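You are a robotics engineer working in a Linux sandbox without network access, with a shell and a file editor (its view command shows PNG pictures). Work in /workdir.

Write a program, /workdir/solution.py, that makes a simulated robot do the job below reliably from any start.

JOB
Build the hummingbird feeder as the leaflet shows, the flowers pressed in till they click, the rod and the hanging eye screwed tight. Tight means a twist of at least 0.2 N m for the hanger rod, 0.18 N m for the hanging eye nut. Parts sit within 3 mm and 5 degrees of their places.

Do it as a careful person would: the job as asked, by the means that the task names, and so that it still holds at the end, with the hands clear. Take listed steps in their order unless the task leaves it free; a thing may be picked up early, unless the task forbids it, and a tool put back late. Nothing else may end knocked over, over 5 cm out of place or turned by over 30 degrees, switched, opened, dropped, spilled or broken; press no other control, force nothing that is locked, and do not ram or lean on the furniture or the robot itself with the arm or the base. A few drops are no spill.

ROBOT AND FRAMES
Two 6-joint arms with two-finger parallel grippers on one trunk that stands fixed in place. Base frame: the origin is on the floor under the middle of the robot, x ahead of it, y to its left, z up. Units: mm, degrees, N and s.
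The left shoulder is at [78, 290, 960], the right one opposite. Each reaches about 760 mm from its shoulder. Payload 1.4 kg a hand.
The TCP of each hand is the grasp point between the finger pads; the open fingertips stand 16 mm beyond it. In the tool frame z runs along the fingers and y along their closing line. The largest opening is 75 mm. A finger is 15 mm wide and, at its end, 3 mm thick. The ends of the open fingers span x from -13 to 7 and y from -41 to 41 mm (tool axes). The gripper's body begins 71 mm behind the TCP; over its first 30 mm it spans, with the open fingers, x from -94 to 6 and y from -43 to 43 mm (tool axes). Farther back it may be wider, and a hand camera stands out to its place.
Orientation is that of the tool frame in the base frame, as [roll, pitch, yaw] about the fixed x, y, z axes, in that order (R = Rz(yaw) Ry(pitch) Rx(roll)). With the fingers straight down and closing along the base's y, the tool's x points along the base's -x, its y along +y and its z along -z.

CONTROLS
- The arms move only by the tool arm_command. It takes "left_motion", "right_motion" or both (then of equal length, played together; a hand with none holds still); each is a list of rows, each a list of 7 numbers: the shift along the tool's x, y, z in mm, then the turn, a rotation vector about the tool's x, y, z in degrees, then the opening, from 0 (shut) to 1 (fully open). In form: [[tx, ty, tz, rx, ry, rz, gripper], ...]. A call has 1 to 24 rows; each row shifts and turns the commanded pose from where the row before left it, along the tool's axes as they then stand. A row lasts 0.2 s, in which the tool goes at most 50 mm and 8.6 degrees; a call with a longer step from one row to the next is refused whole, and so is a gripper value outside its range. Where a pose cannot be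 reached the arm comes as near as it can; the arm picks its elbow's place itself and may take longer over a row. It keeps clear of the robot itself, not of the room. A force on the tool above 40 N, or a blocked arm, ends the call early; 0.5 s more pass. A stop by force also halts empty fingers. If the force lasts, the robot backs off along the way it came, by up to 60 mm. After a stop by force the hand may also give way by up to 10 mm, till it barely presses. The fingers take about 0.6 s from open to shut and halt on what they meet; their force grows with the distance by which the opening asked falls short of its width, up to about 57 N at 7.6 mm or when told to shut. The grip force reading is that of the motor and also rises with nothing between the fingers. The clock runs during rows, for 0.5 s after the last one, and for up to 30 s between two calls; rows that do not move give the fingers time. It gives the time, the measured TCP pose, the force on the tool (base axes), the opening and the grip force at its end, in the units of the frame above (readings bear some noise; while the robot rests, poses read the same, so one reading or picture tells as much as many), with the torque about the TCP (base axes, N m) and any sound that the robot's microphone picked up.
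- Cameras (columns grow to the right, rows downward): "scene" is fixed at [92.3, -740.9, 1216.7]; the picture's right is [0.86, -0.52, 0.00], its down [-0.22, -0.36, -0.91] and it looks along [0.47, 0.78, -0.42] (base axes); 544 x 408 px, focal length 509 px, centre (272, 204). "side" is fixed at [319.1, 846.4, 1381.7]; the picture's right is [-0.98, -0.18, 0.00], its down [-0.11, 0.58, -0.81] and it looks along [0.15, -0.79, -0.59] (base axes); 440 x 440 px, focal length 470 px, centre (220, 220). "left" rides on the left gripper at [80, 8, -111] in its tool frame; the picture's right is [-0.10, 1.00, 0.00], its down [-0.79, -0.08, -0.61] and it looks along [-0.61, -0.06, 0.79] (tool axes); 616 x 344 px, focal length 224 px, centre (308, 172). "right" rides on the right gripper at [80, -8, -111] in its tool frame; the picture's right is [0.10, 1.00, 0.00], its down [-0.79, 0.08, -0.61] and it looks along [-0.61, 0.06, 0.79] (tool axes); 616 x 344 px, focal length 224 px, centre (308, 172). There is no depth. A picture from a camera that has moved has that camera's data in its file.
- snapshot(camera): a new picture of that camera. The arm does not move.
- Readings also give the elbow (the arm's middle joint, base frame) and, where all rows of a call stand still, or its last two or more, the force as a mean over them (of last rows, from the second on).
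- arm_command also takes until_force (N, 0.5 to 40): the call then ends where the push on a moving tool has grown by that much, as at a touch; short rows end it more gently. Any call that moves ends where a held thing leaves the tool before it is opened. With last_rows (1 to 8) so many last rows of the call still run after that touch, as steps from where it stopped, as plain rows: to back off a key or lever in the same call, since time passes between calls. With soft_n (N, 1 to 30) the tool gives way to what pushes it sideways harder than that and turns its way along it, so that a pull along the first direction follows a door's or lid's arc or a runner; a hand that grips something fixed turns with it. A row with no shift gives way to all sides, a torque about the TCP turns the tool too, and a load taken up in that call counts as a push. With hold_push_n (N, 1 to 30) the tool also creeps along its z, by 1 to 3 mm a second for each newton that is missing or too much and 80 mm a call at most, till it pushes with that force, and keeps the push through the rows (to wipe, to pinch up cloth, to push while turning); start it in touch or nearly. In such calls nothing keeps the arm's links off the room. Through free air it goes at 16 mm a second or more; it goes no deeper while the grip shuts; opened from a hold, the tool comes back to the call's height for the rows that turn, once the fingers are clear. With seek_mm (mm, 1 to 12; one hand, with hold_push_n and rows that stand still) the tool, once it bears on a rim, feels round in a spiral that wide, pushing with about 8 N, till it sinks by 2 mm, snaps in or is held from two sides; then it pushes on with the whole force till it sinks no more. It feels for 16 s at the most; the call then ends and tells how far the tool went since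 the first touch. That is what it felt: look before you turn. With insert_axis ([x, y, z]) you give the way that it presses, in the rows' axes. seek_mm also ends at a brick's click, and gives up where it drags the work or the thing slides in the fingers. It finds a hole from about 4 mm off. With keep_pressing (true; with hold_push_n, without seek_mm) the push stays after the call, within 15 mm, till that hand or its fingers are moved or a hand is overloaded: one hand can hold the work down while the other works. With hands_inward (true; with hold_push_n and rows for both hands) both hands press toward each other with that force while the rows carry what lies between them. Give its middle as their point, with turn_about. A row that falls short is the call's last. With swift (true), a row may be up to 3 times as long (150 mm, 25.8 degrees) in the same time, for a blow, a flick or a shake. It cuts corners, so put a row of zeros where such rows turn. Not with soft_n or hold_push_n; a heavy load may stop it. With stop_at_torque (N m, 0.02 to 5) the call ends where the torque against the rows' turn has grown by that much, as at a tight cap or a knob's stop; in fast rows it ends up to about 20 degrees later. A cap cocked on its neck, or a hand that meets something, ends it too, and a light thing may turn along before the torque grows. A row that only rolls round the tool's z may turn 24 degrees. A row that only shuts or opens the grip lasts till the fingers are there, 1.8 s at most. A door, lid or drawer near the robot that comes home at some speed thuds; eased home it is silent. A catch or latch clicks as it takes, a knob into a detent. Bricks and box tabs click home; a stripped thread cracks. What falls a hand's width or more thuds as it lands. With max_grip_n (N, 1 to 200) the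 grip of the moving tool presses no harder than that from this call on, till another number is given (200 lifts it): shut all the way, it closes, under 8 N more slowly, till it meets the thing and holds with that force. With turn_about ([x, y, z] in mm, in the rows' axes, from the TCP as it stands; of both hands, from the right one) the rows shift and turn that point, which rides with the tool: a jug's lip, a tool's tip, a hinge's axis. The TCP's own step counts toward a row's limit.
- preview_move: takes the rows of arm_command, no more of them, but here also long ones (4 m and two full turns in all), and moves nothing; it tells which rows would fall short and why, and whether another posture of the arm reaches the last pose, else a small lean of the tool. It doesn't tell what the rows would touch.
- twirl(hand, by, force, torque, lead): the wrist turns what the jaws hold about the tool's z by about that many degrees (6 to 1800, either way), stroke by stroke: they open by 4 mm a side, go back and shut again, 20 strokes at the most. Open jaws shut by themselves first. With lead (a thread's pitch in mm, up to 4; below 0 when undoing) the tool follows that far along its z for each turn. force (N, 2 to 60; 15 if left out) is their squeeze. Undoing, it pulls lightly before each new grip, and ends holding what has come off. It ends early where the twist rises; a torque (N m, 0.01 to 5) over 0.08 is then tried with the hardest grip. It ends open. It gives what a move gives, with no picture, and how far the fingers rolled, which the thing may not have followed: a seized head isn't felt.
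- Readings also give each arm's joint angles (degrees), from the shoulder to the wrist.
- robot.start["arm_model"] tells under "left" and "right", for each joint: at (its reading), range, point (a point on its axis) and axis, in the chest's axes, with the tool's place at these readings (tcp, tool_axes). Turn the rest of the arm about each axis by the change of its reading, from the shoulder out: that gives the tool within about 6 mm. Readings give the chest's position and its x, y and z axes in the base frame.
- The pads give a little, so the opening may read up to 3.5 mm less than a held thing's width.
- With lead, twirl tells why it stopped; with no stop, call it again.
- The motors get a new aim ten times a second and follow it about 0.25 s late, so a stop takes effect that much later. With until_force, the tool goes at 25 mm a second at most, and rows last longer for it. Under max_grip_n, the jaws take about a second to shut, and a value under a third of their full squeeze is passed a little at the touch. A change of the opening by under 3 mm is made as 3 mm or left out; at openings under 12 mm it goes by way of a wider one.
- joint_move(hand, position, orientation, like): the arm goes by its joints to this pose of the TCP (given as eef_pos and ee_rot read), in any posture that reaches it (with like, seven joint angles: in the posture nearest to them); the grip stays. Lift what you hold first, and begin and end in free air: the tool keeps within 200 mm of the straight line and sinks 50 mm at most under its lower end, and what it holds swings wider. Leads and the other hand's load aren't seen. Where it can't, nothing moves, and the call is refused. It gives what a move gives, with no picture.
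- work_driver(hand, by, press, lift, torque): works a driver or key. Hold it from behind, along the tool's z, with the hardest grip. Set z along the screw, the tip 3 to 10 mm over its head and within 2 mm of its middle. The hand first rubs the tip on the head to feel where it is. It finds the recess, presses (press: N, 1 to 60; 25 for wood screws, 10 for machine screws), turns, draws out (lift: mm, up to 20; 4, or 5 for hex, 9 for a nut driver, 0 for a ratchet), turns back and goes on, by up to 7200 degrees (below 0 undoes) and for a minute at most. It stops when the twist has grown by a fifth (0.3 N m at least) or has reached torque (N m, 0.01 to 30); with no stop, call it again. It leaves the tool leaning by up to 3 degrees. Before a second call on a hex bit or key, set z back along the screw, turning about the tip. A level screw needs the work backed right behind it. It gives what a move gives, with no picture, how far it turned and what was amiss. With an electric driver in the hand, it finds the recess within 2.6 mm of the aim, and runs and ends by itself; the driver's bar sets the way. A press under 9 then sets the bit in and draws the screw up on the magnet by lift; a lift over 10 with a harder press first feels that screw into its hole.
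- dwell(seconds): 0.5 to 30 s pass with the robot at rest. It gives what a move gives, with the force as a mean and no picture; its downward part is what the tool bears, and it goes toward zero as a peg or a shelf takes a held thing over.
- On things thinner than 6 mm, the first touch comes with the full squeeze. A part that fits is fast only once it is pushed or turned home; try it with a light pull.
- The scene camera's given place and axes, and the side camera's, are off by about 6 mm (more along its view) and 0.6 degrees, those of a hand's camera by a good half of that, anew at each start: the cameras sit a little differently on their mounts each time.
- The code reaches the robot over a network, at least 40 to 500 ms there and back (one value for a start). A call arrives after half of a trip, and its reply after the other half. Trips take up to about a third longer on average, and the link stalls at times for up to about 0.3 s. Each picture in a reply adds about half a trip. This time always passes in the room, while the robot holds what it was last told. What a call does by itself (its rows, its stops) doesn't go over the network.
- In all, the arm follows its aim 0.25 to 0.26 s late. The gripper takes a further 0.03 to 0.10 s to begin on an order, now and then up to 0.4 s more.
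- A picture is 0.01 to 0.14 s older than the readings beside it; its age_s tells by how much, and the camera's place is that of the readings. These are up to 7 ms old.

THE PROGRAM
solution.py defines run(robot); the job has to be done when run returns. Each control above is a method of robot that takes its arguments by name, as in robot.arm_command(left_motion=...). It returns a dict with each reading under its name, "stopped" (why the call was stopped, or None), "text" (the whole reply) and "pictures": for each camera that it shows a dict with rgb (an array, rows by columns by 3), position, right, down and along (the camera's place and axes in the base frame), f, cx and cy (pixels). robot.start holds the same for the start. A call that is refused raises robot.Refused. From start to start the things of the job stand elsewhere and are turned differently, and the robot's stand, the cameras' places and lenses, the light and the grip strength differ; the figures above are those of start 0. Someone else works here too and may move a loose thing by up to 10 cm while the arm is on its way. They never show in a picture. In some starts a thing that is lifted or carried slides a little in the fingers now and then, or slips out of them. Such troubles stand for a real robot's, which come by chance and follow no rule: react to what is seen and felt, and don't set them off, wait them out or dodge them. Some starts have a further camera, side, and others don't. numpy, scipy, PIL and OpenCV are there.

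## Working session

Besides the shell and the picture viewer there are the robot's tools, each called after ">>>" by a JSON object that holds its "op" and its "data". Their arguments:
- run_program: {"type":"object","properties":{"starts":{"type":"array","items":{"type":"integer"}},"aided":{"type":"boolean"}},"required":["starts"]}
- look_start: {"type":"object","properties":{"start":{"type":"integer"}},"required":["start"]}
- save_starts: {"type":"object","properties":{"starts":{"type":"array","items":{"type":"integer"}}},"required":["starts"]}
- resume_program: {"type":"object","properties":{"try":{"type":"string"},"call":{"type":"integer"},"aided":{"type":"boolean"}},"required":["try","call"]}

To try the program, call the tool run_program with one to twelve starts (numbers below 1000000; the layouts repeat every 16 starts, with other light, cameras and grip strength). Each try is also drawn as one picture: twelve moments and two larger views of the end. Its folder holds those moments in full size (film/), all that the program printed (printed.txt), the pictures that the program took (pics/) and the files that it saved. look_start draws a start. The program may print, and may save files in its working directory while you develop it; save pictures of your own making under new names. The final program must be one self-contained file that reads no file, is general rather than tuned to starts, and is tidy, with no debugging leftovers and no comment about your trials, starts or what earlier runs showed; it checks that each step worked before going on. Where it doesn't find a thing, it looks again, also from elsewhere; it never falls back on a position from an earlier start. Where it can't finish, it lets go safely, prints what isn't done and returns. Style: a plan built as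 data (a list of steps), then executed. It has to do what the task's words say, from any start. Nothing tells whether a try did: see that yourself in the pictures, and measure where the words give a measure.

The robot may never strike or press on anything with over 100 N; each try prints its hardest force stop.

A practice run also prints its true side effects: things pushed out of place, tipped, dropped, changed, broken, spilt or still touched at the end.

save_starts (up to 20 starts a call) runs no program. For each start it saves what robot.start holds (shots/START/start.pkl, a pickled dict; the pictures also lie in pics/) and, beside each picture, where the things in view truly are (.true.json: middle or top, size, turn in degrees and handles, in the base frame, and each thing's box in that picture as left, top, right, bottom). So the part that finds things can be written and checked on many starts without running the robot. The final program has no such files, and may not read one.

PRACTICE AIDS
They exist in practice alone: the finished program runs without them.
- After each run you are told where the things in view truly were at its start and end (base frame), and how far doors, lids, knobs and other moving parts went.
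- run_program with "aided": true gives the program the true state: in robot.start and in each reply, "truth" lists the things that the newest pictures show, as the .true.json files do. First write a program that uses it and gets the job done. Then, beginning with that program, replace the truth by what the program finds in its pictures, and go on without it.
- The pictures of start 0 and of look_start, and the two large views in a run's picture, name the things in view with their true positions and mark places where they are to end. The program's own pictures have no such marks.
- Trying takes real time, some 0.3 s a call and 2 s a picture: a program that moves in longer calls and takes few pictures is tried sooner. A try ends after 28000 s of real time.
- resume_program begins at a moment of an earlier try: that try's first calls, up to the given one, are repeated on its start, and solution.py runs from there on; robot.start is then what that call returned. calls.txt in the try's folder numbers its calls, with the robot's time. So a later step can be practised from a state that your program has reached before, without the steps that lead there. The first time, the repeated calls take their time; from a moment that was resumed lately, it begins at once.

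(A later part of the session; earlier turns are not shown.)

```bash
cd /workdir/dev && cat src/g_hand.py src/d_world.py
```

```text
# ---------------------------------------------------------------- moving

FRICTION = np.array([(0.28, 0.15, 0.34, 0.72, 0.66, 0.7), (0, 0.52, 0.29, 0.05, 0, 0)])
SAG = np.array([0.0, -0.085, -0.15, -0.25, 0.0, 0.0])
DELAY = np.array([0.0, 0.05, 0.06, 0.08, 0.1, 0.08])
STIFFNESS = np.radians([80, 80, 80, 10, 10, 10])
LIFT = np.array([0.0, -1.0, 0.0, 1.0, 0.0, 0.0])
TUCKED = np.array([0.0, 80.0])
OPEN = 75.0


class Trouble(Exception):
    """A step did not work."""


def pointing(azimuth, pitch):
    """Tool axes with the fingers leaning by pitch from straight down toward the azimuth."""
    return rot(np.multiply.outer(azimuth, UP)) @ rot(np.multiply.outer(pitch, (0, -1, 0))) @ np.diag([-1.0, 1.0, -1.0])


def eased(count):
    return (1 - np.cos(np.pi * np.arange(1, count + 1) / count))[:, None] / 2


class Hand(Arm):
    """Drives an arm. Each joint trails its command by its friction, so the command leads it by as much."""

    def __init__(self, robot, world, side):
        super().__init__(world, robot.start, side)
        self.robot, self.reading, self.rows, self.sounds = robot, robot.start, [], ''
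        self.command, self.grip, self.held_width, self.taken_at = self.q.copy(), 1.0, 0.0, None
        self.trail = np.zeros(6)

    @property
    def friction(self):
        return self.drag(self.q)[0]

    @property
    def twist(self):
        """The torque with which the tool turns something clockwise, seen from above."""
        return self.reading[self.side + '_ft_torque'][2]

    @property
    def slack(self):
        """The command at which the joints, as they stand, push on nothing."""
        return self.q + self.drag(self.q)[1]

    def drag(self, q):
        """By how many degrees friction and sag keep the joints from their command."""
        load = self.chain.loads(q)
        return FRICTION[0] + FRICTION[1] * np.abs(load) + self.trail, SAG * load

    def queue(self, commands):
        """Adds rows to the next call; a step too long for one row is split."""
        for command in commands:
            for count in range(1, 40):
                poses = self.chain.links(np.linspace(self.command, command, count + 1))[0]
                steps = inv(poses[:-1]) @ poses[1:]
                rows = np.c_[steps[:, :3, 3], turn_of(steps[:, :3, :3]), np.full(count, self.grip)]
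                if norm(rows[:, :3]).max() < 120 and norm(rows[:, 3:6]).max() < 25:
                    break
            self.rows, self.command = self.rows + list(rows), np.array(command)

    def send(self, commands, **options):
        """Plays the rows. Returns whether they ran to their end."""
        self.queue(commands)
        rows, self.rows = np.array(self.rows), []
        if (norm(rows[:, :3]) > 49).any() or (norm(rows[:, 3:6]) > 8.5).any():
            options['swift'] = True
        for first in range(0, len(rows), 24):
            self.reading = self.robot.arm_command(**{self.side + '_motion': rows[first:first + 24].tolist()}, **options)
            self.sounds += str(self.reading.get('heard') or '')
            for arm in self.world.arms:
                arm.read(self.reading)
            if self.reading['stopped']:
                self.command = self.q.copy()
                break
        if self.held and self.width < max(self.held_width - 6, 0.3 * self.held_width):
            part = self.lose()
            raise Trouble('the %s slipped out' % part.kind)
        return not self.reading['stopped']

    def lose(self):
        part, self.held = self.held, None
        part.hand_to(None)
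        part.put_at(raised(part.pose, self.world.board - put(part.pose, part.shape.cloud)[:, 2].min()), [20, 20, 5, 10, 10, 0])
        part.sure = False
        return part

    def follow(self, path, rest=2, free=True, push=0.0):
        """Takes the joints along the path, a row for each of its points, pushing down with the tool if asked."""
        start, at, lead, way, commands = self.q, self.q, self.command - self.slack, np.zeros(6), []
        lead = np.clip(lead, -self.friction, self.friction)
        speeds = np.gradient(np.vstack([start, path, path[-1]]), axis=0)[1:-1] / 0.2
        speeds[-1] = 0
        for q, speed, friction, sag in zip(path, speeds, *self.drag(path)):
            moves = np.abs(q - at) > 0.12
            way = np.where(moves, np.sign(q - at), way)
            lead = np.where(moves, way * friction, lead)
            at = np.where(moves | (np.sign(q - at) == way), q, at)
            commands.append(at + lead + sag + DELAY * speed + (self.lead_for(q, push) if push else 0))
        done = self.send(commands + commands[-1:] * rest)
        if done and free:
            self.catch_up(way * (np.abs(self.q - start) > 0.4) * (way == np.sign(self.q - start)))
        return done

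    def catch_up(self, way):
        """The rows only shift the robot's command, which so drifts off. After a free move, the joints show where it lies."""
        lead = self.command - self.slack
        misses = lead - np.where(way, way * self.friction, np.clip(lead, -self.friction, self.friction))
        usual = np.clip(misses, -0.6, 0.6)
        self.trail = np.clip(self.trail + 0.06 * way * usual, -0.25, 0.4)
        self.command = self.command - 0.25 * usual - np.where(np.abs(misses) > 1.6, 1, 0.5) * (misses - usual)

    def line(self, goal, speed=110, **options):
        """Moves the tool straight to a true pose."""
        step = gap(self.pose, goal)
        length = max(norm(step[:3]), 2.5 * norm(step[3:]))
        path, room = self.solve(moved(self.pose, eased(int(6 * length / speed + 0.4 * np.sqrt(length)) + 2) * step))
        if room.min() < -4 or np.abs(np.diff(np.vstack([self.q, path]), axis=0)).max() > 25:
            raise Trouble('the %s arm does not reach' % self.side)
        return self.follow(path, **options)

    def rise(self, height, **options):
        """Raises the tool straight up or, where the joints do not allow that, by the shoulder alone."""
        if self.solve(raised(self.pose, np.linspace(0, height, 4)))[1].min() > -3:
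            return self.line(raised(self.pose, height), **options)
        return self.dip(self.pose[:3, 3], -height)

    def clearance(self, poses, points, width):
        """For each tool pose, the gripper's distance from the nearest of the points (80 at most), and its lowest height."""
        low = np.min([put(pose, block.corners)[..., 2].min(-1) for pose, block in self.blocks(poses, width)], 0)
        points = points[points[:, 2] > low.min() - 40]
        points = points[norm(points[:, None] - put(poses[::3], (-20, 0, -90))).min(1) < 260]
        near = np.full(len(poses), 80.0)
        for pose, block in self.blocks(poses, width) if len(points) else ():
            near = np.minimum(near, block.distance(pose, points))
        return near, low

    def cloud(self, q=None):
        """Points on this arm and on what it holds, for the other arm to keep away from."""
        q = self.q if q is None else q
        joints, tool = self.chain.links(q)[1], self.pose_at(q)
        corners = [put(pose, (block.corners[:, None] + block.corners).reshape(-1, 3)[::3] / 2) for pose, block in self.blocks(tool)]
        forearm = line(joints[2], joints[3], 40)[0][:, None] + 45 * np.r_[np.eye(3), -np.eye(3)]
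        load = [put(tool @ self.held.local, self.held.cloud)] if self.held else []
        return np.concatenate(corners + load + [forearm.reshape(-1, 3)])

    def obstacles(self, skip=(), arms=True):
        clouds = [put(part.pose, part.shape.cloud) for part in self.world.things()
                  if part not in skip and part.parent not in skip and not part.carried]
        return np.concatenate(clouds + [arm.cloud() for arm in self.world.arms if arms and arm is not self] + [np.zeros((1, 3))])

    def room_along(self, path, points):
        """The distance of the gripper and of what it holds from the points and the board, along a path."""
        poses = self.pose_at(path)
        near, low = self.clearance(poses, points, self.width if self.held else max(self.width, self.grip * OPEN))
        if self.held:
            load = put(poses @ self.held.local, self.held.cloud[::4])
            middle, bottom, top = load.mean(1), load[..., 2].min(1), load[..., 2].max(1)
            radius = norm((load - middle[:, None])[..., :2]).max(1)
            aside = norm(points[None, :, :2] - middle[:, None, :2]) - radius[:, None]
            apart = np.maximum(bottom[:, None] - points[:, 2], points[:, 2] - top[:, None])
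            near, low = np.minimum(near, np.maximum(aside, apart).min(1)), np.minimum(low, bottom)
        return np.minimum(near, low - self.world.board - BOARD)

    def route(self, q, start=None):
        """The way by the joints to q that rises least while it keeps clear, and how much room it has to spare."""
        start = self.q if start is None else start
        points, u, best = self.obstacles(), np.linspace(0, 1, 25)[:, None], (-np.inf, None)
        ends = self.room_along(np.array([start, q]), points)
        for height, wait in ((0, 0), (4, 0.03), (8, 0.07), (13, 0.11), (19, 0.13), (13, 0.25), (26, 0.13), (26, 0.27)):
            across = ramp(u, wait, 1 - wait)
            hump = np.sin(np.pi / 2 * np.minimum(ramp(u, 0, 0.35), ramp(u, 1, 0.65)))
            path = start + (q - start) * (3 * across ** 2 - 2 * across ** 3 if height else u) + height * hump * LIFT
            path = np.clip(path, np.minimum(self.chain.limits[0] + 3, np.minimum(start, q)),
                           np.maximum(self.chain.limits[1] - 3, np.maximum(start, q)))
            tool = self.pose_at(path)[:, :3, 3]
            wanted = np.minimum(25, np.minimum(ends[0] - 2 + 0.25 * norm(tool - tool[0]), ends[1] - 2 + 0.25 * norm(tool - tool[-1])))
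            best = max(best, ((self.room_along(path, points) - wanted).min(), path), key=lambda way: way[0])
            if best[0] > 0:
                break
        return best

    def detour(self, q):
        """The best way to q by a place higher up, or nearer to the trunk, than its two ends."""
        ways = []
        for end in (q, self.q):
            for via in (end + 14 * LIFT, end + 28 * LIFT, np.r_[end[0], TUCKED, end[3:]]):
                via = np.clip(via, self.chain.limits[0] + 3, self.chain.limits[1] - 3)
                if self.room_along(via[None], self.obstacles())[0] > 15:
                    legs = self.route(via), self.route(q, via)
                    ways.append((min(spare for spare, _ in legs), np.vstack([path for _, path in legs])))
                    if ways[-1][0] > 0:
                        return ways[-1]
        return max(ways, key=lambda way: way[0], default=(-np.inf, None))

    def travel(self, path, speed):
        length = np.r_[0, np.cumsum(np.abs(np.diff(path, axis=0) * (1.2, 1.2, 1, 0.8, 0.7, 0.55)).max(1) + 1e-9)]
        stations = eased(int(6 * length[-1] / speed + 0.5 * np.sqrt(length[-1])) + 2)[:, 0] * length[-1]
        if not self.follow(np.array([np.interp(stations, length, joint) for joint in path.T]).T):
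            raise Trouble('the %s arm was stopped on its way' % self.side)

    def reach(self, poses):
        """Joint angles for tool poses, wherever the arm now stands, and their room."""
        wrist = put(poses, (-44, 0, -166)) - self.chain.points[0]
        q = np.zeros(poses.shape[:-2] + (6,)) + (0, 35, 90, 35, 90, 0)
        q[..., 0] = -heading(wrist)
        q[..., 5] = np.clip((heading(poses[..., :3, 1]) - heading(wrist) + 90) % 360 - 180, -125, 125)
        return self.solve(poses, q)

    def outside(self, pose, least=45):
        """A pose clear of all things, which the arm reaches, and from which the open fingers slide straight to this one."""
        slant, far, lean = np.reshape(np.meshgrid([0, 25, -25, 50, -50, 75, -75, 100, -100], [least, 70, 100], [0, 12, 24]), (3, -1))
        outward = unit(np.cross(pose[:3, 3] - self.chain.points[0], UP))
        steps = np.c_[far[:, None] * around(slant)[:, [1, 0]] @ (pose[:3, [0, 2]] * (1, -1)).T, np.outer(lean, outward)]
        effort, points, best = 0.05 * far + 0.1 * lean + 0.03 * np.abs(slant), self.obstacles(), (-np.inf, pose)
        reached = self.reach(moved(pose, steps))[1] > 2
        for i in np.argsort(effort):
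            if reached[i] and 14 - effort[i] > best[0]:
                poses = moved(pose, np.outer(np.linspace(0, 1, 9), steps[i]))
                near, low = self.clearance(poses, points, self.grip * OPEN)
                if near.min() > min(near[0], 4) - 1.5 and low.min() > min(low[0] - 1, self.world.board + 25) and self.reach(poses[1:])[1].min() > -2:
                    shut = min(self.clearance(poses[-1:], points, width)[0][0] for width in (0, 25, 50))
                    best = max(best, (min(shut, 14) - effort[i], poses[-1]), key=lambda way: way[0])
        return best[1]

    def withdraw(self):
        if self.clearance(self.pose[None], self.obstacles(arms=False), 0)[0][0] < 14 or self.pose[2, 3] < self.world.board + 50:
            self.line(self.outside(self.pose))

    def set_fingers(self, width, force=None):
        self.grip = float(np.clip(width / OPEN, 0, 1))
        return self.send([self.command], **({'max_grip_n': force} if force else {}))

    def sway(self, point):
        """How a point of the tool moves for each degree of each joint."""
        return (lever(point - self.pose[:3, 3]) @ self.kinematics()[1])[:3]

    def above(self, point, height):
        """The shift that raises a point of the tool along the arc on which the shoulder alone moves it."""
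        along = self.sway(point)[:, 1]
        return height * along / along[2]

    def miss(self, point, target):
        """How far the target lies beside that arc."""
        along = unit(self.sway(point)[:, 1])
        return target - point - along * (along @ (target - point))

    def trim(self, point, target):
        """Brings the point onto that arc with the wrist, whose roll makes the finest steps. The shoulder keeps the height."""
        whole, step = self.sway(point), np.zeros(6)
        sway = np.array([self.miss(point, point + column) for column in whole.T]).T
        for joints in ([3, 5], [3, 4]):
            step[:] = 0
            step[joints] = np.clip(np.linalg.lstsq(sway[:, joints], self.miss(point, target), rcond=None)[0], -3, 3)
            if abs(step[5]) < 2.2:
                break
        step[1] = -(whole @ step)[2] / whole[2, 1]
        way = np.sign(step) * (np.abs(step) * norm(whole.T) > (0, 2.0, 0, 0.35, 0.35, 0.15))
        ready = np.where(way != 0, self.slack + way * np.maximum(self.friction, way * (self.command - self.slack)), self.command)
        before = self.q
        self.send([ready + share * np.abs(way) * step for share in (0, 0.6, 1, 1, 1)])
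        self.trace('trim', np.round(step * np.abs(way), 2).tolist(), np.round(self.q - before, 2).tolist(), quiet=True)

    def dip(self, point, depth):
        """Lowers a point of the tool by the shoulder alone."""
        step = np.eye(6)[1] * -depth / self.sway(point)[2, 1]
        return self.follow(self.q + np.outer((0.13 / abs(step[1]), 0.45, 0.85, 1), step), free=False)

    def lead_for(self, q, force, point=None):
        """How far the command has to lead the joints to push straight down (N) at a point, by default the TCP."""
        J = self.chain.jacobian(q)[1]
        return -force * (J if point is None else lever(point - self.pose[:3, 3]) @ J)[2] / np.radians(1000) / STIFFNESS

    def most_push(self):
        """The hardest push before the command leads the tool so far that the arm counts as blocked."""
        lag = self.kinematics()[1] @ self.lead_for(self.q, 1.0)
        return min(105 / norm(lag[:3]), 18 / norm(lag[3:]))

    def press(self, point, force):
        """Pushes a point of the tool straight down for a moment; such a short push may be a little harder."""
        lead = self.lead_for(self.q, min(force, 1.3 * self.most_push()), point)
        self.send([*self.slack + np.outer((0.3, 0.6, 0.85, 1, 1, 1, 0.6, 0.3), lead), self.command, self.command])

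    def picture(self):
        return Picture(self.camera, self.robot.snapshot(camera=self.side)['pictures'][self.side])


# ---------------------------------------------------------------- what is where

Fit = namedtuple('Fit', 'state rows misses quality count')


class Body:
    """A camera or a part: an uncertain pose in the frame of its parent (None: the room)."""

    def __init__(self, world, parent, base, doubt, kind=None):
        self.world, self.parent, self.base, self.kind = world, parent, base, kind
        self.at = world.unknowns(doubt)
        self.known = self.sure = self.fitted = self.level = False

    @property
    def shape(self):
        return SHAPES[self.kind]

    @property
    def local(self):
        return moved(self.base, self.world.state[self.at])

    @property
    def pose(self):
        return self.parent.pose @ self.local if self.parent else self.local

    @property
    def place(self):
        return self.pose[:3, 3]

    @property
    def carried(self):
        return isinstance(self.parent, Arm) or self.parent is not None and self.parent.carried

    @property
    def cloud(self):
        """Points on the part and on what is mounted on it, in its own frame."""
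        return np.concatenate([self.shape.cloud] + [put(part.local, part.cloud) for part in self.world.things() if part.parent is self])

    def jacobian(self):
        above = self.parent.pose if self.parent else np.eye(4)
        J = lever(self.place - above[:3, 3]) @ self.parent.jacobian() if self.parent else np.zeros((6, len(self.world.state)))
        J[:, self.at] += np.kron(np.eye(2), above[:3, :3])
        return J

    def leeway(self):
        """How far it may move by itself for each unknown: slide on the table, slip in the fingers or settle on its seat."""
        if self.fitted:
            return self.parent.leeway()
        give = np.zeros(len(self.world.state))
        give[self.at] = (1, 0.15, 1, 0.6, 1.5, 0.6) if self.carried else 1 if self.parent else (1, 1, 0.15, 0.1, 0.1, 1)
        return give

    def put_at(self, local, doubt=None):
        self.base, self.world.state[self.at] = local, 0
        if doubt is not None:
            self.world.forget(self.at, doubt)

    def loosen(self, doubt):
        self.world.spread[self.at, self.at] += np.square(doubt)

    def hand_to(self, parent):
        """From now on it moves with another parent."""
        pose, J = self.pose, self.jacobian()
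        self.parent = parent
        self.put_at(inv(parent.pose) @ pose if parent else pose)
        now = self.jacobian()
        own, now[:, self.at] = now[:, self.at].copy(), 0
        F = np.eye(len(self.world.state))
        F[self.at] = own.T @ (J - now)
        self.world.spread = F @ self.world.spread @ F.T


class World:
    """A Kalman filter over the errors of the arms, the mounts of the cameras and the poses of the parts."""

    def __init__(self):
        self.state, self.spread, self.arms, self.parts = np.zeros(0), np.zeros((0, 0)), [], {}
        self.table, self.leads = self.unknowns([12.0], [735.0]), []

    def unknowns(self, doubt, guess=0.0):
        at = len(self.state) + np.arange(len(doubt))
        self.state, self.spread = np.r_[self.state, guess + np.zeros(len(at))], np.pad(self.spread, (0, len(at)))
        self.spread[at, at] = np.square(doubt)
        return at

    @property
    def board(self):
        return self.state[self.table[0]] + BOARD

    def things(self):
        return [part for part in self.parts.values() if part.known]

    def forget(self, at, doubt, guess=0.0):
        self.state[at] = guess
        self.spread[at] = self.spread[:, at] = 0
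        self.spread[at, at] = np.square(doubt)

    def gain(self, rows, spread):
        return np.linalg.solve(rows @ spread @ rows.T + np.eye(len(rows)), rows @ spread).T

    def learn(self, rows, misses):
        """Takes in that rows times the change of the state should be misses, give or take 1."""
        K = self.gain(rows, self.spread)
        self.state = self.state + K @ misses
        self.spread = self.spread - K @ rows @ self.spread
        self.spread = (self.spread + self.spread.T) / 2

    def surprise(self, rows, misses, spread=None):
        spread = self.spread if spread is None else spread
        return misses @ np.linalg.solve(rows @ spread @ rows.T + np.eye(len(rows)), misses)

    def seen_from(self, camera, body):
        """The body's pose in the camera's axes, and how that changes with the state."""
        eye, pose, arm = camera.pose, body.pose, camera.parent
        G = np.kron(np.eye(2), eye[:3, :3].T) @ (body.jacobian() - lever(pose[:3, 3] - eye[:3, 3]) @ camera.jacobian())
        sight = unit(inv(camera.local)[:3, 3]) * (body is arm.held)
        G[:3, arm.misjudged] = sight
        return frame(sight * self.state[arm.misjudged]) @ inv(eye) @ pose, G

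    def past_parts(self, eye, points, skip):
        """Which of the points no part but skip hides from the eye."""
        clear, sight = np.ones(len(points), bool), unit(points - eye)
        for part in self.things():
            pose = part.pose
            if part is not skip and norm(np.cross(put(pose, part.shape.middle) - eye, sight)).min() < part.shape.size:
                back = inv(pose)
                clear &= ~hidden(part.shape.solid, put(back, eye), put(back, points))
        return clear

    def in_sight(self, eye, points, skip):
        """Which of the points no gripper and no other part hides from the eye."""
        clear = self.past_parts(eye, points, skip)
        for arm in self.arms if not isinstance(skip, Arm) else ():
            for pose, block in arm.blocks():
                back = inv(pose)
                clear &= ~block.hides(put(back, eye), put(back, points), 1.2)
        return clear

    def outline(self, picture, body, step):
        """The body's contours that the picture should show, a point every step pixels."""
        eye, pose = picture.camera.pose, body.pose
        local = put(inv(pose), eye[:3, 3])
        contours = finger_contours(body.width) if isinstance(body, Arm) else body.shape.contours
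        P, T, O, looks = whole_outline(contours, local, step / picture.f)
        keep = picture.within(put(inv(eye) @ pose, P))
        if keep.any():
            keep &= self.in_sight(eye[:3, 3], put(pose, P + 0.5 * O), body)
            if not isinstance(body, Arm):
                keep &= ~hidden(body.shape.solid, local, P + 0.8 * O + 1.5 * unit(local - P))
        return Outline(P[keep], T[keep], O[keep], looks[keep]), keep.mean()

    def search(self, picture, body, spread):
        """Moves the state to where the outline lies best on edges, over the range that the spread allows."""
        C, G = self.seen_from(picture.camera, body)
        outline, _ = self.outline(picture, body, 4)
        if len(outline.points) < 6:
            return 0
        middle = outline.points.mean(0)
        p = put(C, middle)
        J = picture.f / p[2] * np.c_[np.eye(2), -p[:2] / p[2]]
        carry = (lever(p - C[:3, 3]) @ G)[:3]
        S = J @ carry @ spread @ carry.T @ J.T
        reach = np.clip(2.5 * np.sqrt(np.diag(S)), 1, 70)
        stride = max(1.0, np.sqrt(reach.prod()) / 14)
        grid = np.stack(np.meshgrid(*(np.arange(-(r // stride), r // stride + 1) * stride for r in reach)), -1).reshape(-1, 2)
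        K = spread @ carry.T @ J.T @ np.linalg.inv(S + 1e-6 * np.eye(2))
        thinned = Outline(*(x[::len(outline.points) // 70 + 1] for x in outline))
        score = picture.scores(C, thinned, grid @ (carry @ K).T, max(1.4, 0.7 * stride))
        self.state = self.state + K @ grid[(score * (1 - 0.1 * norm(grid / reach) ** 2)).argmax()]
        return reach.max()

    def refine(self, picture, body, start, spread, reaches):
        """Draws the outline onto the edges near it; start and spread tell what was believed before."""
        for i, reach in enumerate(reaches):
            if i == 0 or reach != reaches[i - 1]:
                outline, _ = self.outline(picture, body, 3.5 if reach > 2 else 2.5)
            if len(outline.points) < 8:
                return None
            C, G = self.seen_from(picture.camera, body)
            P, pixel, normal = picture.normals(C, outline)
            offset, match, lit = picture.edges(pixel, normal, outline.looks, reach)
            pull = picture.f / P[:, 2:] * np.c_[normal, -(normal * P[:, :2]).sum(1) / P[:, 2]]
            J = np.c_[pull, np.radians(np.cross(P - C[:3, 3], pull)), np.ones(len(P))]
            middle, scale = P.mean(0), max(0.003, 0.25 / norm(pixel - pixel.mean(0)).mean())
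            floor = np.diag(np.repeat([0.1 + 0.15 * middle[2] / picture.f, 0.4], 3)) ** 2
            floor[:3, :3] += np.outer(middle, middle) * scale ** 2
            floor = lever(C[:3, 3] - middle) @ floor @ lever(C[:3, 3] - middle).T
            sure, left = min(1, 30 / (match.sum() + 1e-6)) / (0.15 * reach) ** 2, offset
            for _ in range(3):
                weight = match * sure / (1 + (left / (0.3 * reach)) ** 2)
                H, g = J.T @ (weight[:, None] * J), J.T @ (weight * offset)
                H[6, 6] += 1 / 0.25 ** 2
                values, vectors = np.linalg.eigh(H[:6, :6] - np.outer(H[:6, 6], H[6, :6]) / H[6, 6])
                values = np.sqrt(np.maximum(values, 1e-9))
                A = (vectors * values).T
                soften = np.linalg.inv(np.linalg.cholesky(np.eye(6) + A @ floor @ A.T))
                rows = soften @ A @ G
                misses = soften @ (vectors.T @ (g[:6] - H[:6, 6] * g[6] / H[6, 6]) / values) + rows @ (self.state - start)
                state = start + self.gain(rows, spread) @ misses
                left = offset - J[:, :6] @ G @ (state - self.state)
            self.state = state
        good = match * (np.abs(left) < np.where(outline.looks == 'brass', np.clip(0.9 * picture.f / P[:, 2], 1, 1.8), 1))
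        return Fit(state, rows, misses, good.sum() / max(np.maximum(lit, good).sum(), 0.6 * len(good)), good.sum())

    def turn_to_fit(self, picture, part):
        """The turn about its axis at which a part's outline fits best."""
        C = inv(picture.camera.pose) @ part.pose
        turns = np.arange(-0.5, 0.5, 3 / part.shape.symmetry / (1 if part.shape.radius > 50 else 0.3)) * part.shape.symmetry
        outlines = (whole_outline(part.shape.contours, inv(C @ spin(turn))[:3, 3], 3 / picture.f) for turn in turns)
        return turns[np.argmax([picture.scores(C @ spin(turn), outline, np.zeros((1, 3)), 1.3)[0]
                                for turn, outline in zip(turns, outlines)])]

    def best_of(self, body, trials, least, enough):
        """Keeps what the best of the trials makes of the body, if its quality is over least. Returns that quality, or 0."""
        best = start = least, body.base, self.state, self.spread
        for trial in trials:
            body.base, self.state, self.spread = start[1], start[2].copy(), start[3].copy()
            best = max(best, (trial(), body.base, self.state, self.spread), key=lambda outcome: outcome[0])
            if best[0] > enough:
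                break
        body.base, self.state, self.spread = best[1:]
        return 0.0 if best is start else best[0]

    def track(self, picture, body, slack=2.0, least=0.35):
        """Measures a body near where it is believed to be. Returns the quality, or 0.

        The body counts as having moved, by about slack, only if that explains the picture far better.
        """
        if self.outline(picture, body, 8)[1] < (0.08 if body.fitted else 0.2):
            return 0.0
        start, loose = self.state.copy(), self.spread + np.diag(np.square(slack * body.leeway()))
        vague = self.search(picture, body, loose) > 20
        fit = self.refine(picture, body, start, loose, (9, 9, 4, 4, 2, 2)[0 if vague else 2:])
        self.state = start
        if fit is None or fit.quality < least or fit.count < 6:
            return 0.0
        surprise, if_moved = self.surprise(fit.rows, fit.misses), self.surprise(fit.rows, fit.misses, loose)
        if if_moved < min(surprise - 20, 40):
            self.spread, surprise = loose, if_moved
        if surprise > 60:
            return 0.0
        trust = 12 / max(surprise, 12)
        self.learn(trust * fit.rows, trust * fit.misses)
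        return fit.quality
```

```bash
cd /workdir/dev && cat src/h_grasps.py src/e_arm.py; cat e7.py; cat mk.sh; cat devlib.py | head -150
```

```text
# ---------------------------------------------------------------- choosing grasps

# Where on its axis a part is held and how wide it is there, how low the fingertips may go, how far the TCP stays
# back, how hard the fingers press, every how many degrees the part offers them a grip, and how far the TCP lies beside it.
Hold = namedtuple('Hold', 'height width floor depth force every beside', defaults=[15, 1.5])
HOLDS = {'cover': Hold(21, 25.6, 11.5, 4, 35), 'ring': Hold(10, 37.2, 2.5, 4, 30), 'flower': Hold(22, 30.5, 13.5, 5, 42, 60, 3.5),
         'rod': Hold(106, 5.6, 84, 0, 40), 'roof': Hold(35, 26.8, 26.5, 4, 35), 'cup': Hold(16, 51.5, 3, 3, 20),
         'nut': Hold(8, 26, 2, 8, 40), 'basin': Hold(64, 6.6, 58.3, 4, 57)}
STEM_HOLD = Hold(9, 16, -np.inf, 12, 25, beside=0)

# How uncertain a hand's camera is about the distance of a small part in that hand, and how much it usually errs.
MISJUDGED = {'flower': (1.5, -1.8), 'nut': (1.5, 0.0)}
AZIMUTHS = np.arange(24) * 15.0
BACK = frame((0, 0, -50))

# A part is set down at pose, turned by one of turns; it comes from rise above, and is then screwed on by twist.
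# A firm goal needs the grip that the part offers. The fingers should not lean by more than lean; to spare them
# that, the part may be left tilted by as much as it rights itself.
Goal = namedtuple('Goal', 'pose turns rise twist firm lean rights', defaults=[0, False, 90, 0])
Grasp = namedtuple('Grasp', 'cost hand tool turn opening')


def upright(pose):
    return angle(pose[:3, 2], UP) < 30


def on_its_head(pose):
    return angle(pose[:3, 2], UP) > 150


def hold_for(part, pose):
    return STEM_HOLD if on_its_head(pose) else HOLDS[part.kind]


def tip_height(poses, opening=0.0):
    return put(poses, [(x, y, TIP) for x in (6.4, -5.5) for y in (opening / 2, -opening / 2)])[..., 2].min(-1)


def grips(hold, pitches, first=0.0):
    """Tool poses in the part's frame, by azimuth and pitch, each as deep as the fingertips may go."""
    poses = frame(hold.height * UP, pointing(first + AZIMUTHS[:, None], pitches[None, :])) @ frame((hold.beside, 0, 0))
    depth = np.clip((hold.floor - tip_height(poses)) / np.maximum(-poses[..., 2, 2], 0.3), hold.depth, 12.5)
    return poses @ frame(-depth[..., None] * UP)


def strain(hand, poses, *further):
    """A cost for each tool pose, infinite unless the arm reaches it and the further poses that belong to it."""
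    cost, down = np.full(poses.shape[:-2], np.inf), poses[..., 2, 2] < 0.1
    if down.any():
        q, room = hand.reach(poses[down])
        for pose in further:
            good = room > 3
            if good.any():
                room[good] = np.minimum(room[good], hand.reach(pose[down][good])[1])
        lean = angle(poses[down][:, :3, 2], -UP)
        cost[down] = np.where(room > 3, 3.5 * ramp(room, 18, 3) ** 2 + (lean / 35) ** 2 + (q[:, 5] / 110) ** 2 + ((q[:, 4] - 90) / 50) ** 2, np.inf)
    return cost


def placing_strain(hand, goal, tools):
    poses = goal.pose @ tools
    return strain(hand, poses, raised(poses, goal.rise), *([goal.pose @ spin(-goal.twist) @ tools] if goal.twist else []))


def crowding(hand, pose, points, width, floor, own=()):
    """A cost for how near the gripper comes to things, at the pose and on its way there."""
    near, low = hand.clearance(pose @ frame(np.outer((0, -15, -35), UP)), points, width)
    palm = min(put(pose, block.corners)[:, 2].min() for block in PALM + FINGER[2:]) - hand.world.board
    if len(own) and hand.clearance(pose[None], own, width)[0][0] < 1 or near.min() < 2.5 or low[0] < floor + 1.5 or palm < 8:
        return np.inf
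    return 3 * ramp(near.min(), 10, 2.5) ** 2 + 2 * ramp(palm, 25, 8) ** 2


def spared(pitch, goal):
    """By how much a part that rights itself is left tilted, so that the gripper stays clear of the table."""
    return np.clip(pitch - np.clip(pitch, -30, 40), -goal.rights, goal.rights)


def best_grasp(hand, part, pose, goal, others):
    """The best way for a hand to take the part from the pose to the goal, clear of the points in others."""
    hold, floor = hold_for(part, pose), put(pose, part.shape.cloud)[:, 2].min()
    pitches = np.arange(-30, 61, 7.5) if upright(pose) else np.arange(-100, 101, 7.5) + 180 * on_its_head(pose)
    tools = grips(hold, pitches, 0 if upright(pose) else heading(pose[2, :3]))
    tools = tools @ frame(-np.clip(floor + 3 - tip_height(pose @ tools, hold.width + 16), 0, 10)[..., None] * UP)
    taking, take = pose @ tools, np.full(tools.shape[:2], np.inf)
    askew = AZIMUTHS[:, None] % (hold.every if upright(pose) or on_its_head(pose) else 180) > 0
    offered = ~(askew & goal.firm) & (np.abs(taking[..., 2, 1]) < (0.45 if upright(pose) else 0.3))
    take[offered] = strain(hand, taking[offered], raised(taking[offered], 35))
    take += 3 * askew
    if np.isinf(take.min()):
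        return None
    place, steps = np.full(take.shape, np.inf), np.round(np.asarray(goal.turns) / 15).astype(int)
    useful = np.any([np.roll(np.isfinite(take), step, 0) for step in steps], 0)
    placed = grips(hold, pitches - spared(pitches, goal)) if goal.rights else tools
    place[useful] = placing_strain(hand, goal, placed[useful])
    place += ((pitches - 12) / 45) ** 2 * upright(goal.pose) + (np.maximum(pitches - goal.lean, 0) / 4) ** 2
    place += (spared(pitches, goal) / 20) ** 2
    costs = take[:, None] + place[(np.arange(24)[:, None] + steps) % 24]
    own = put(pose, part.shape.cloud[norm(part.shape.cloud[:, :2]) > hold.width / 2 + 3])
    openings, fetching, leaving, best = ((min(OPEN, hold.width + 20), 0), (hold.width + 11, 2.2)), {}, {}, None
    for index in np.argsort(costs, axis=None)[:1500]:
        i, k, j = np.unravel_index(index, costs.shape)
        cost, n = costs[i, k, j], (i + steps[k]) % 24
        if not np.isfinite(cost) or best and cost > best.cost - 0.1:
            break
        if (i, j) not in fetching:
            fetching[i, j] = min((crowding(hand, taking[i, j], others, width, floor, own) + extra, width) for width, extra in openings)
        if np.isfinite(fetching[i, j][0]) and (n, j) not in leaving:
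            leaving[n, j] = crowding(hand, goal.pose @ placed[n, j], others, hold.width + 8, hand.world.board - BOARD)
        cost += fetching[i, j][0] + leaving.get((n, j), 0)
        if np.isfinite(cost) and (best is None or cost < best.cost):
            best = Grasp(cost, hand, tools[i, j], goal.turns[k], fetching[i, j][1])
    return best


def righted(hand, goal):
    """The held part's pose in the tool once it has righted itself."""
    local = hand.held.local
    return moved(local, np.eye(6)[4] * -spared(heading(-local[[2, 0], 2]), goal))


def best_turn(hand, goal):
    """The turn at which the hand best sets down what it holds, as that now sits between its fingers."""
    tools, others = spin(np.array(goal.turns)) @ inv(righted(hand, goal)), hand.obstacles(arms=False)
    costs = [cost + min(5, crowding(hand, goal.pose @ tool, others, hand.width + 8, hand.world.board - BOARD)) if cost < np.inf else cost
             for cost, tool in zip(placing_strain(hand, goal, tools), tools)]
    return goal.turns[np.argmin(costs)] if min(costs) < np.inf else None


# ---------------------------------------------------------------- arms

JOINTS = [0, 1, 3, 4, 5, 6]
ELBOW_RANGE = (28.5, 157.0)


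def read_pose(reading, side):
    return frame(reading[side + '_eef_pos'], Rotation.from_euler('xyz', reading[side + '_ee_rot'], degrees=True).as_matrix())


class Chain:
    """An arm as its motors know it. Takes one set of joint angles or many."""

    def __init__(self, start, side):
        model, chest = start['arm_model'][side], np.array(start['chest position'], float)
        self.zero, self.limits = np.array(model['at'])[JOINTS], np.array(model['range'], float)[JOINTS].T
        self.limits[:, 2] = ELBOW_RANGE
        self.points, self.axes = np.array(model['point'])[JOINTS] + chest, unit(np.array(model['axis'])[JOINTS])
        self.tool = frame(model['tcp'] + chest, nearest_rotation(model['tool_axes']))
        self.twists = np.zeros((6, 4, 4))
        self.twists[:, :3, :3] = np.cross(np.eye(3), self.axes[:, None])
        self.twists[:, :3, 3] = np.cross(self.points, self.axes)

    def links(self, q):
        """The tool's pose, and a point and the axis of each joint."""
        a = np.radians(q - self.zero)[..., None, None]
        E = np.eye(4) + np.sin(a) * self.twists + (1 - np.cos(a)) * (self.twists @ self.twists)
        for i in range(1, 6):
            E[..., i, :, :] = E[..., i - 1, :, :] @ E[..., i, :, :]
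        R = E[..., :3, :3]
        return E[..., 5, :, :] @ self.tool, (R @ self.points[..., None])[..., 0] + E[..., :3, 3], (R @ self.axes[..., None])[..., 0]

    def jacobian(self, q):
        T, points, axes = self.links(q)
        return T, np.concatenate([np.radians(np.cross(axes, T[..., None, :3, 3] - points)), axes], -1).swapaxes(-1, -2)

    def loads(self, q):
        """How hard the gripper's weight pulls on each joint."""
        T, points, axes = self.links(q)
        return (np.cross(put(T, (-40, 0, -80))[..., None, :] - points, -UP) * axes).sum(-1) / 160

    def solve(self, T, q):
        """Joint angles near q for the pose, and by how much they miss it."""
        q = np.broadcast_to(np.maximum(q, self.limits[0] - 12), T.shape[:-2] + (6,))
        for _ in range(14):
            F, J = self.jacobian(q)
            miss = gap(F, T)
            if np.abs(miss).max() < 2e-3:
                break
            Jt = J.swapaxes(-1, -2)
            step = np.linalg.solve(Jt @ J + 1e-3 * np.eye(6), Jt @ miss[..., None])[..., 0]
            q = q + step * np.minimum(1, 35 / (np.abs(step).max(-1, keepdims=True) + 1e-9))
            q = np.clip(q, self.limits[0] - 12, self.limits[1] + 12)
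        return q, np.abs(miss).max(-1)


class Arm:
    """An arm as it truly stands: its joints are offset, have play and bend under the gripper's weight.

    Its camera always has the same view of a held part, so it misjudges that part's distance by the same amount each time.
    """
    PLAY = np.array([0.12, 0.06, 0.06, 0.08, 0.1, 0.15])
    fitted = False

    def __init__(self, world, start, side):
        self.world, self.side, self.chain = world, side, Chain(start, side)
        self.offset = world.unknowns([1.0, 1.0, 1.0, 1.8, 1.8, 4.0])
        self.play = world.unknowns(self.PLAY)
        self.bend = world.unknowns([0, 0.12, 0.12, 0.3, 0.4, 0], np.array([0, 0.05, 0.08, 0.7, 0.5, 0]))
        self.shoulder = Body(world, None, frame(self.chain.points[0]), [2, 2, 2, 0.6, 0.6, 0])
        picture = start['pictures'][side]
        eye = frame(picture['position'], nearest_rotation([picture['right'], picture['down'], picture['along']]))
        self.camera = Body(world, self, inv(read_pose(start, side)) @ eye, [3, 3, 3, 0.35, 0.35, 0.35])
        self.q, self.held, self.misjudged = self.chain.zero, None, world.unknowns([0.0])[0]
        self.read(start)
        world.arms.append(self)

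    def read(self, reading):
        """Takes in a reading; the tool's pose in it is finer than its joint angles."""
        q = np.array(reading[self.side + '_joint angles'])[JOINTS]
        T, J = self.chain.jacobian(q)
        weight = np.array([0.3, 0.3, 0.3, 1, 1, 1])
        J = weight[:, None] * J
        q = q + np.linalg.solve(J.T @ J + np.eye(6), J.T @ (weight * gap(T, read_pose(reading, self.side))))
        travel, world = np.abs(q - self.q), self.world
        kept = np.ones(len(world.state))
        kept[self.play] = np.exp(-np.maximum(travel - 0.04, 0) / 1.0)
        world.state, world.spread = world.state * kept, world.spread * np.outer(kept, kept)
        world.spread[self.play, self.play] += self.PLAY ** 2 * (1 - kept[self.play] ** 2)
        world.spread[self.offset, self.offset] += 4e-5 * travel
        self.q, self.load, self.width, self.memo = q, self.chain.loads(q), reading[self.side + '_grip_width'], None

    def leeway(self):
        return np.zeros(len(self.world.state))

    def errors(self, load):
        state = self.world.state
        return state[self.offset] + state[self.play] + state[self.bend] * load

    @property
    def mount(self):
        return self.shoulder.local @ inv(self.shoulder.base)

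    def pose_at(self, q):
        return self.mount @ self.chain.links(q + self.errors(self.chain.loads(q)))[0]

    def kinematics(self):
        key = self.world.state[self.offset[0]:self.shoulder.at[-1] + 1].tobytes()
        if self.memo is None or self.memo[0] != key:
            T, J = self.chain.jacobian(self.q + self.errors(self.load))
            self.memo = key, self.mount @ T, J
        return self.memo[1:]

    @property
    def pose(self):
        return self.kinematics()[0]

    def jacobian(self):
        T, by_joint = self.kinematics()
        J = lever(T[:3, 3] - self.shoulder.place) @ self.shoulder.jacobian()
        J[:, self.offset] = J[:, self.play] = by_joint
        J[:, self.bend] = by_joint * self.load
        return J

    def solve(self, T, near=None):
        """Joint readings that put the tool truly at T, and how far they stay from the joints' ends."""
        q, miss = self.chain.solve(inv(self.mount) @ T, self.q if near is None else near)
        q = q - self.errors(self.chain.loads(q - self.errors(0)))
        room = np.minimum(q - self.chain.limits[0], self.chain.limits[1] - q).min(-1)
        return q, np.where(miss < 0.1, room, -99.0)

    def blocks(self, pose=None, width=None):
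        pose, width = self.pose if pose is None else pose, self.width if width is None else width
        jaws = [pose @ frame((0, side * width / 2, 0), np.diag([1.0, side, 1.0])) for side in (1, -1)]
        return [(jaw, block) for jaw in jaws for block in FINGER] + [(pose, block) for block in PALM]
LIMIT=8400
def _print(*a): R0.say('TROUBLE',*a); os.path.exists('trouble.pkl') or open('trouble.pkl','wb').write(dumps(R0.b))
def run(robot):
    global R0
    R0,b=fresh(robot); globals()['print']=_print
    try:
        for i,step in enumerate(PLAN):
            if 'flower' in step.text and START in SKIP: continue
            ok=carry_out(b,step); R0.mark(f'{i}'); R0.say('STEP',step.text,ok)
            if not ok and step.needed and 'flower' not in step.text: return
        b.recover(); R0.say('DONE')
    except (Exception,Timeout): R0.say(traceback.format_exc())
SKIP=()
#!/bin/bash
cd /workdir/dev; cat src/[a-y]_*.py devlib.py $1 > ../solution.py; python3 -c "import ast;ast.parse(open('/workdir/solution.py').read())"
import pickle, time, os
np.set_printoptions(precision=1,suppress=True,linewidth=200)
NAME={'basin':'nectar basin','cover':'feeder cover','ring':'perch ring','roof':'feeder rain roof','cup':'ant moat cup','rod':'hanger rod','nut':'hanging eye nut','flower':'flower port'}
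import sys,io,traceback
START=int(os.getcwd().split('start')[-1].split('_')[0]) if 'start' in os.getcwd() else 0
T0=time.time(); LIMIT=7200
class _P(pickle.Pickler):
    def persistent_id(s,o):
        if isinstance(o,Rec): return 'robot'
        if isinstance(o,type) and o.__name__ in globals() and globals()[o.__name__] is o and o.__module__==Rec.__module__: return o.__name__
class _U(pickle.Unpickler):
    def persistent_load(s,i): return s.robot if i=='robot' else globals()[i]
def dumps(o):
    f=io.BytesIO(); _P(f).dump(o); return f.getvalue()
def loads(b,robot=None):
    u=_U(io.BytesIO(b)); u.robot=robot; o=u.load()
    for h in getattr(o,'hands',()):
        if not hasattr(h,'misjudged'): h.misjudged=o.world.unknowns([0.0])[0]
        if h.trail.ndim>1: h.trail=h.trail[:,0]
    return o
class Rec:
    def __init__(s,robot,n=0): s.robot=robot; s.start=robot.start; s.Refused=robot.Refused; s.n=n; s.b=None; s.t=robot.start.get('time',0); s.truth=None; s.f=open('log.pkl','wb'); s.txt=open('log.txt','w'); s.w(('start',0,None,{k:v for k,v in robot.start.items()},None))
    def w(s,x): pickle.dump(x,s.f); s.f.flush()
    def say(s,*a): s.txt.write(' '.join(map(str,(f'[{s.n} {s.t:.0f}]',*a)))+'\n'); s.txt.flush()
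    def __getattr__(s,k):
        def call(**kw):
            if time.time()-T0>LIMIT: raise Timeout()
            pre=dumps(s.b) if k=='snapshot' and s.b and kw['camera']!='scene' else None
            r=getattr(s.robot,k)(**kw); s.n+=1; s.t=r.get('time',s.t); s.truth=r.get('truth',s.truth); s.w((k,s.n,kw,r,pre))
            if r.get('stopped'): s.say('STOPPED',r['stopped'])
            for l in r['text'].split('\n'):
                if 'sound' in l or 'heard' in l: s.say('SOUND',l)
            return r
        return call
    def mark(s,name): open(f'ck_{name}.pkl','wb').write(pickle.dumps((s.n,dumps(s.b)))); s.say('CHECKPOINT',name,'real',round(time.time()-T0),'cpu',round(time.process_time()))
    def true(s,*kinds,fresh=True):
        if fresh: s.snapshot(camera='scene')
        b=[np.array(t['centre']) for t in s.truth if t['name']==NAME['basin']]; o=[]
        for t in s.truth:
            for k in kinds:
                if t['name']==NAME[k]:
                    d=np.array(t['centre'])-(b[0]*[1,1,0]+[0,0,744] if b and k!='basin' else 0)
                    if k!='flower' or norm(d[:2])<70: o.append(f"{k} {d.astype(int).tolist()} yaw {t['yaw']:.0f} tilt {t['tilt']}")
        return ' | '.join(o)
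def resume(robot,path):
    n,b=pickle.load(open(path,'rb')); R=Rec(robot,n); R.b=loads(b,R); return R,R.b
def fresh(robot):
    R=Rec(robot); R.b=Builder(R); return R,R.b
def fmt(x): return np.round(x,1).tolist() if isinstance(x,np.ndarray) else round(float(x),2) if isinstance(x,(float,np.floating)) else x
def _tr(s,*a,quiet=False,true=None):
    R=s.robot
    if true and R.truth: a+=('TRUE',R.true(true,'basin',*(['ring'] if true in THREADED else [])))
    R.say('      .' if quiet else '   ',*map(fmt,a))
Looker.trace=Hand.trace=_tr
def rel(b,p):
    d=inv(b.basin.pose)@p.pose; return np.round(np.r_[d[:3,3],angle(d[:3,2],UP),heading(p.pose[:3,0])],1).tolist()
class Timeout(BaseException): pass
def attempt(R,b,name,f,*a,tries=3):
    for k in range(tries):
        try:
            r=f(*a); R.mark(name); return r
        except Trouble as e:
            R.say('TROUBLE',name,e); os.path.exists('trouble.pkl') or open('trouble.pkl','wb').write(dumps(b))
            try: b.recover()
            except Trouble as e: R.say('TROUBLE in recover',e)
    raise Trouble('gave up '+name)
```

```bash
cd /workdir/dev && cat /tmp/t.py; python3 /tmp/t.py 018 32 34 39 42 | cut -c1-200 | head -120
```

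```text
import sys,re
for s in sys.argv[2:]:
    o=[]
    for l in open(f'/workdir/runs/{sys.argv[1]}_start{s}/log.txt'):
        w=l.split(']',1)[-1].split()
        if not w: continue
        if w[0]=='stroke': o.append(f'\n   <{w[1][0]}{float(w[2]):.0f}° {float(w[3])-float(w[4]):.0f}>')
        elif w[0]=='stroked': o.append(f'{float(w[1]):.1f}/{float(w[3]):.0f}')
        elif w[0]=='leg': o.append(f'{float(w[2]):.2f}'[1:] if float(w[2])>=0 else w[2])
        elif w[0]=='wrenched': o.append(f'[h{float(w[1]):.1f} a{float(w[3]):.0f}]')
        elif w[0]=='pull': o.append(f'pull:{"ok" if "True" in w else "NO"}')
        elif w[0]=='STEP' and 'tight' in l: o.append('DONE\n ')
        elif w[0]=='TROUBLE' and ('tight' in l or 'thread' in l): o.append('!!'+l.split(':')[-1].strip())
    print(s,' '.join(o))
32 pull:ok 
   <l8° 225> 7.3/0 6.7/3 5.7/0 4.8/0 4.2/0 3.3/0 2.6/0 1.8/0 1.1/0 .14 .27 .35 .41 [h0.6 a6] DONE
  pull:ok 
   <l8° 225> 2.9/0 2.8/0 2.2/0 1.3/0 0.8/0 .08 .04 .05 .04 .04 .05 .09 [h0.5 a0] .03 .01 .07 .08 .06 .06 .05 [h-0.1 a0] .09 .07 .06 .08 .09 .05 .07 [h-1.2 a0] .08 .04 .09 .05 .07 .06 .08 [h-1.7 a3] .1
 
34 pull:ok 
   <l8° 225> 6.8/0 6.3/0 5.4/0 4.5/3 3.9/0 3.4/0 2.5/0 1.6/0 0.4/0 .07 .30 .36 .32 .43 [h0.0 a3] DONE
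  pull:ok 
   <l15° 150> 1.9/3 1.1/0 .06 .02 .05 .04 .06 [h1.1 a0] .06 .11 .08 .06 .04 [h0.9 a0] .09 .08 .06 .07 .05 [h0.5 a0] .07 .07 .05 .08 .03 [h0.2 a0] .09 .09 .04 .05 .05 [h0.1 a0] .07 .06 .08 .04 .05 [h-0
 
39 pull:ok 
   <l0° 225> 7.3/21 .05 .06 .05 .07 .11 .07 .09 [h6.6 a24] .07 .02 .03 .06 .06 .05 .05 [h5.8 a18] .05 .05 .08 .06 .06 .07 .05 [h5.2 a0] .08 .05 .11 .07 .08 .05 .05 [h3.8 a0] .07 .07 .01 .07 .04 .03 .0
  pull:ok 
   <l8° 225> 2.4/0 1.9/0 1.2/0 .07 .07 .04 .01 .06 .08 .06 [h0.8 a0] .07 .03 .07 .06 .01 .07 .08 [h0.2 a3] .05 .05 .08 .05 .09 .09 .04 [h-0.3 a0] .10 .06 .11 .05 .04 .05 .03 [h-0.7 a3] .05 .07 .05 .04
 
42 pull:ok 
   <l0° 225> 7.0/3 6.6/3 5.6/3 5.2/9 4.2/12 
   <l0° 225> 4.1/0 3.2/9 2.5/0 1.2/3 0.3/45 .33 .43 [h0.1 a39] DONE
  pull:NO pull:ok 
   <l15° 150> 2.5/0 2.1/0 1.9/0 1.6/3 0.9/0 .10 .09 .10 .06 .08 [h0.8 a0] .06 .05 .09 .10 .04 [h0.4 a0] .06 .10 .08 .03 .05 [h0.1 a0] .04 .10 .05 .07 .08 [h-0.4 a0] 
   <l15° 150> .09 .05 .07 .09 .04 [h-0.6 a3] .10 .05 .07 .02 .04 [h-1.0 a0] .11 .05 .06 .05 .04 [h-1.6 a0]
```

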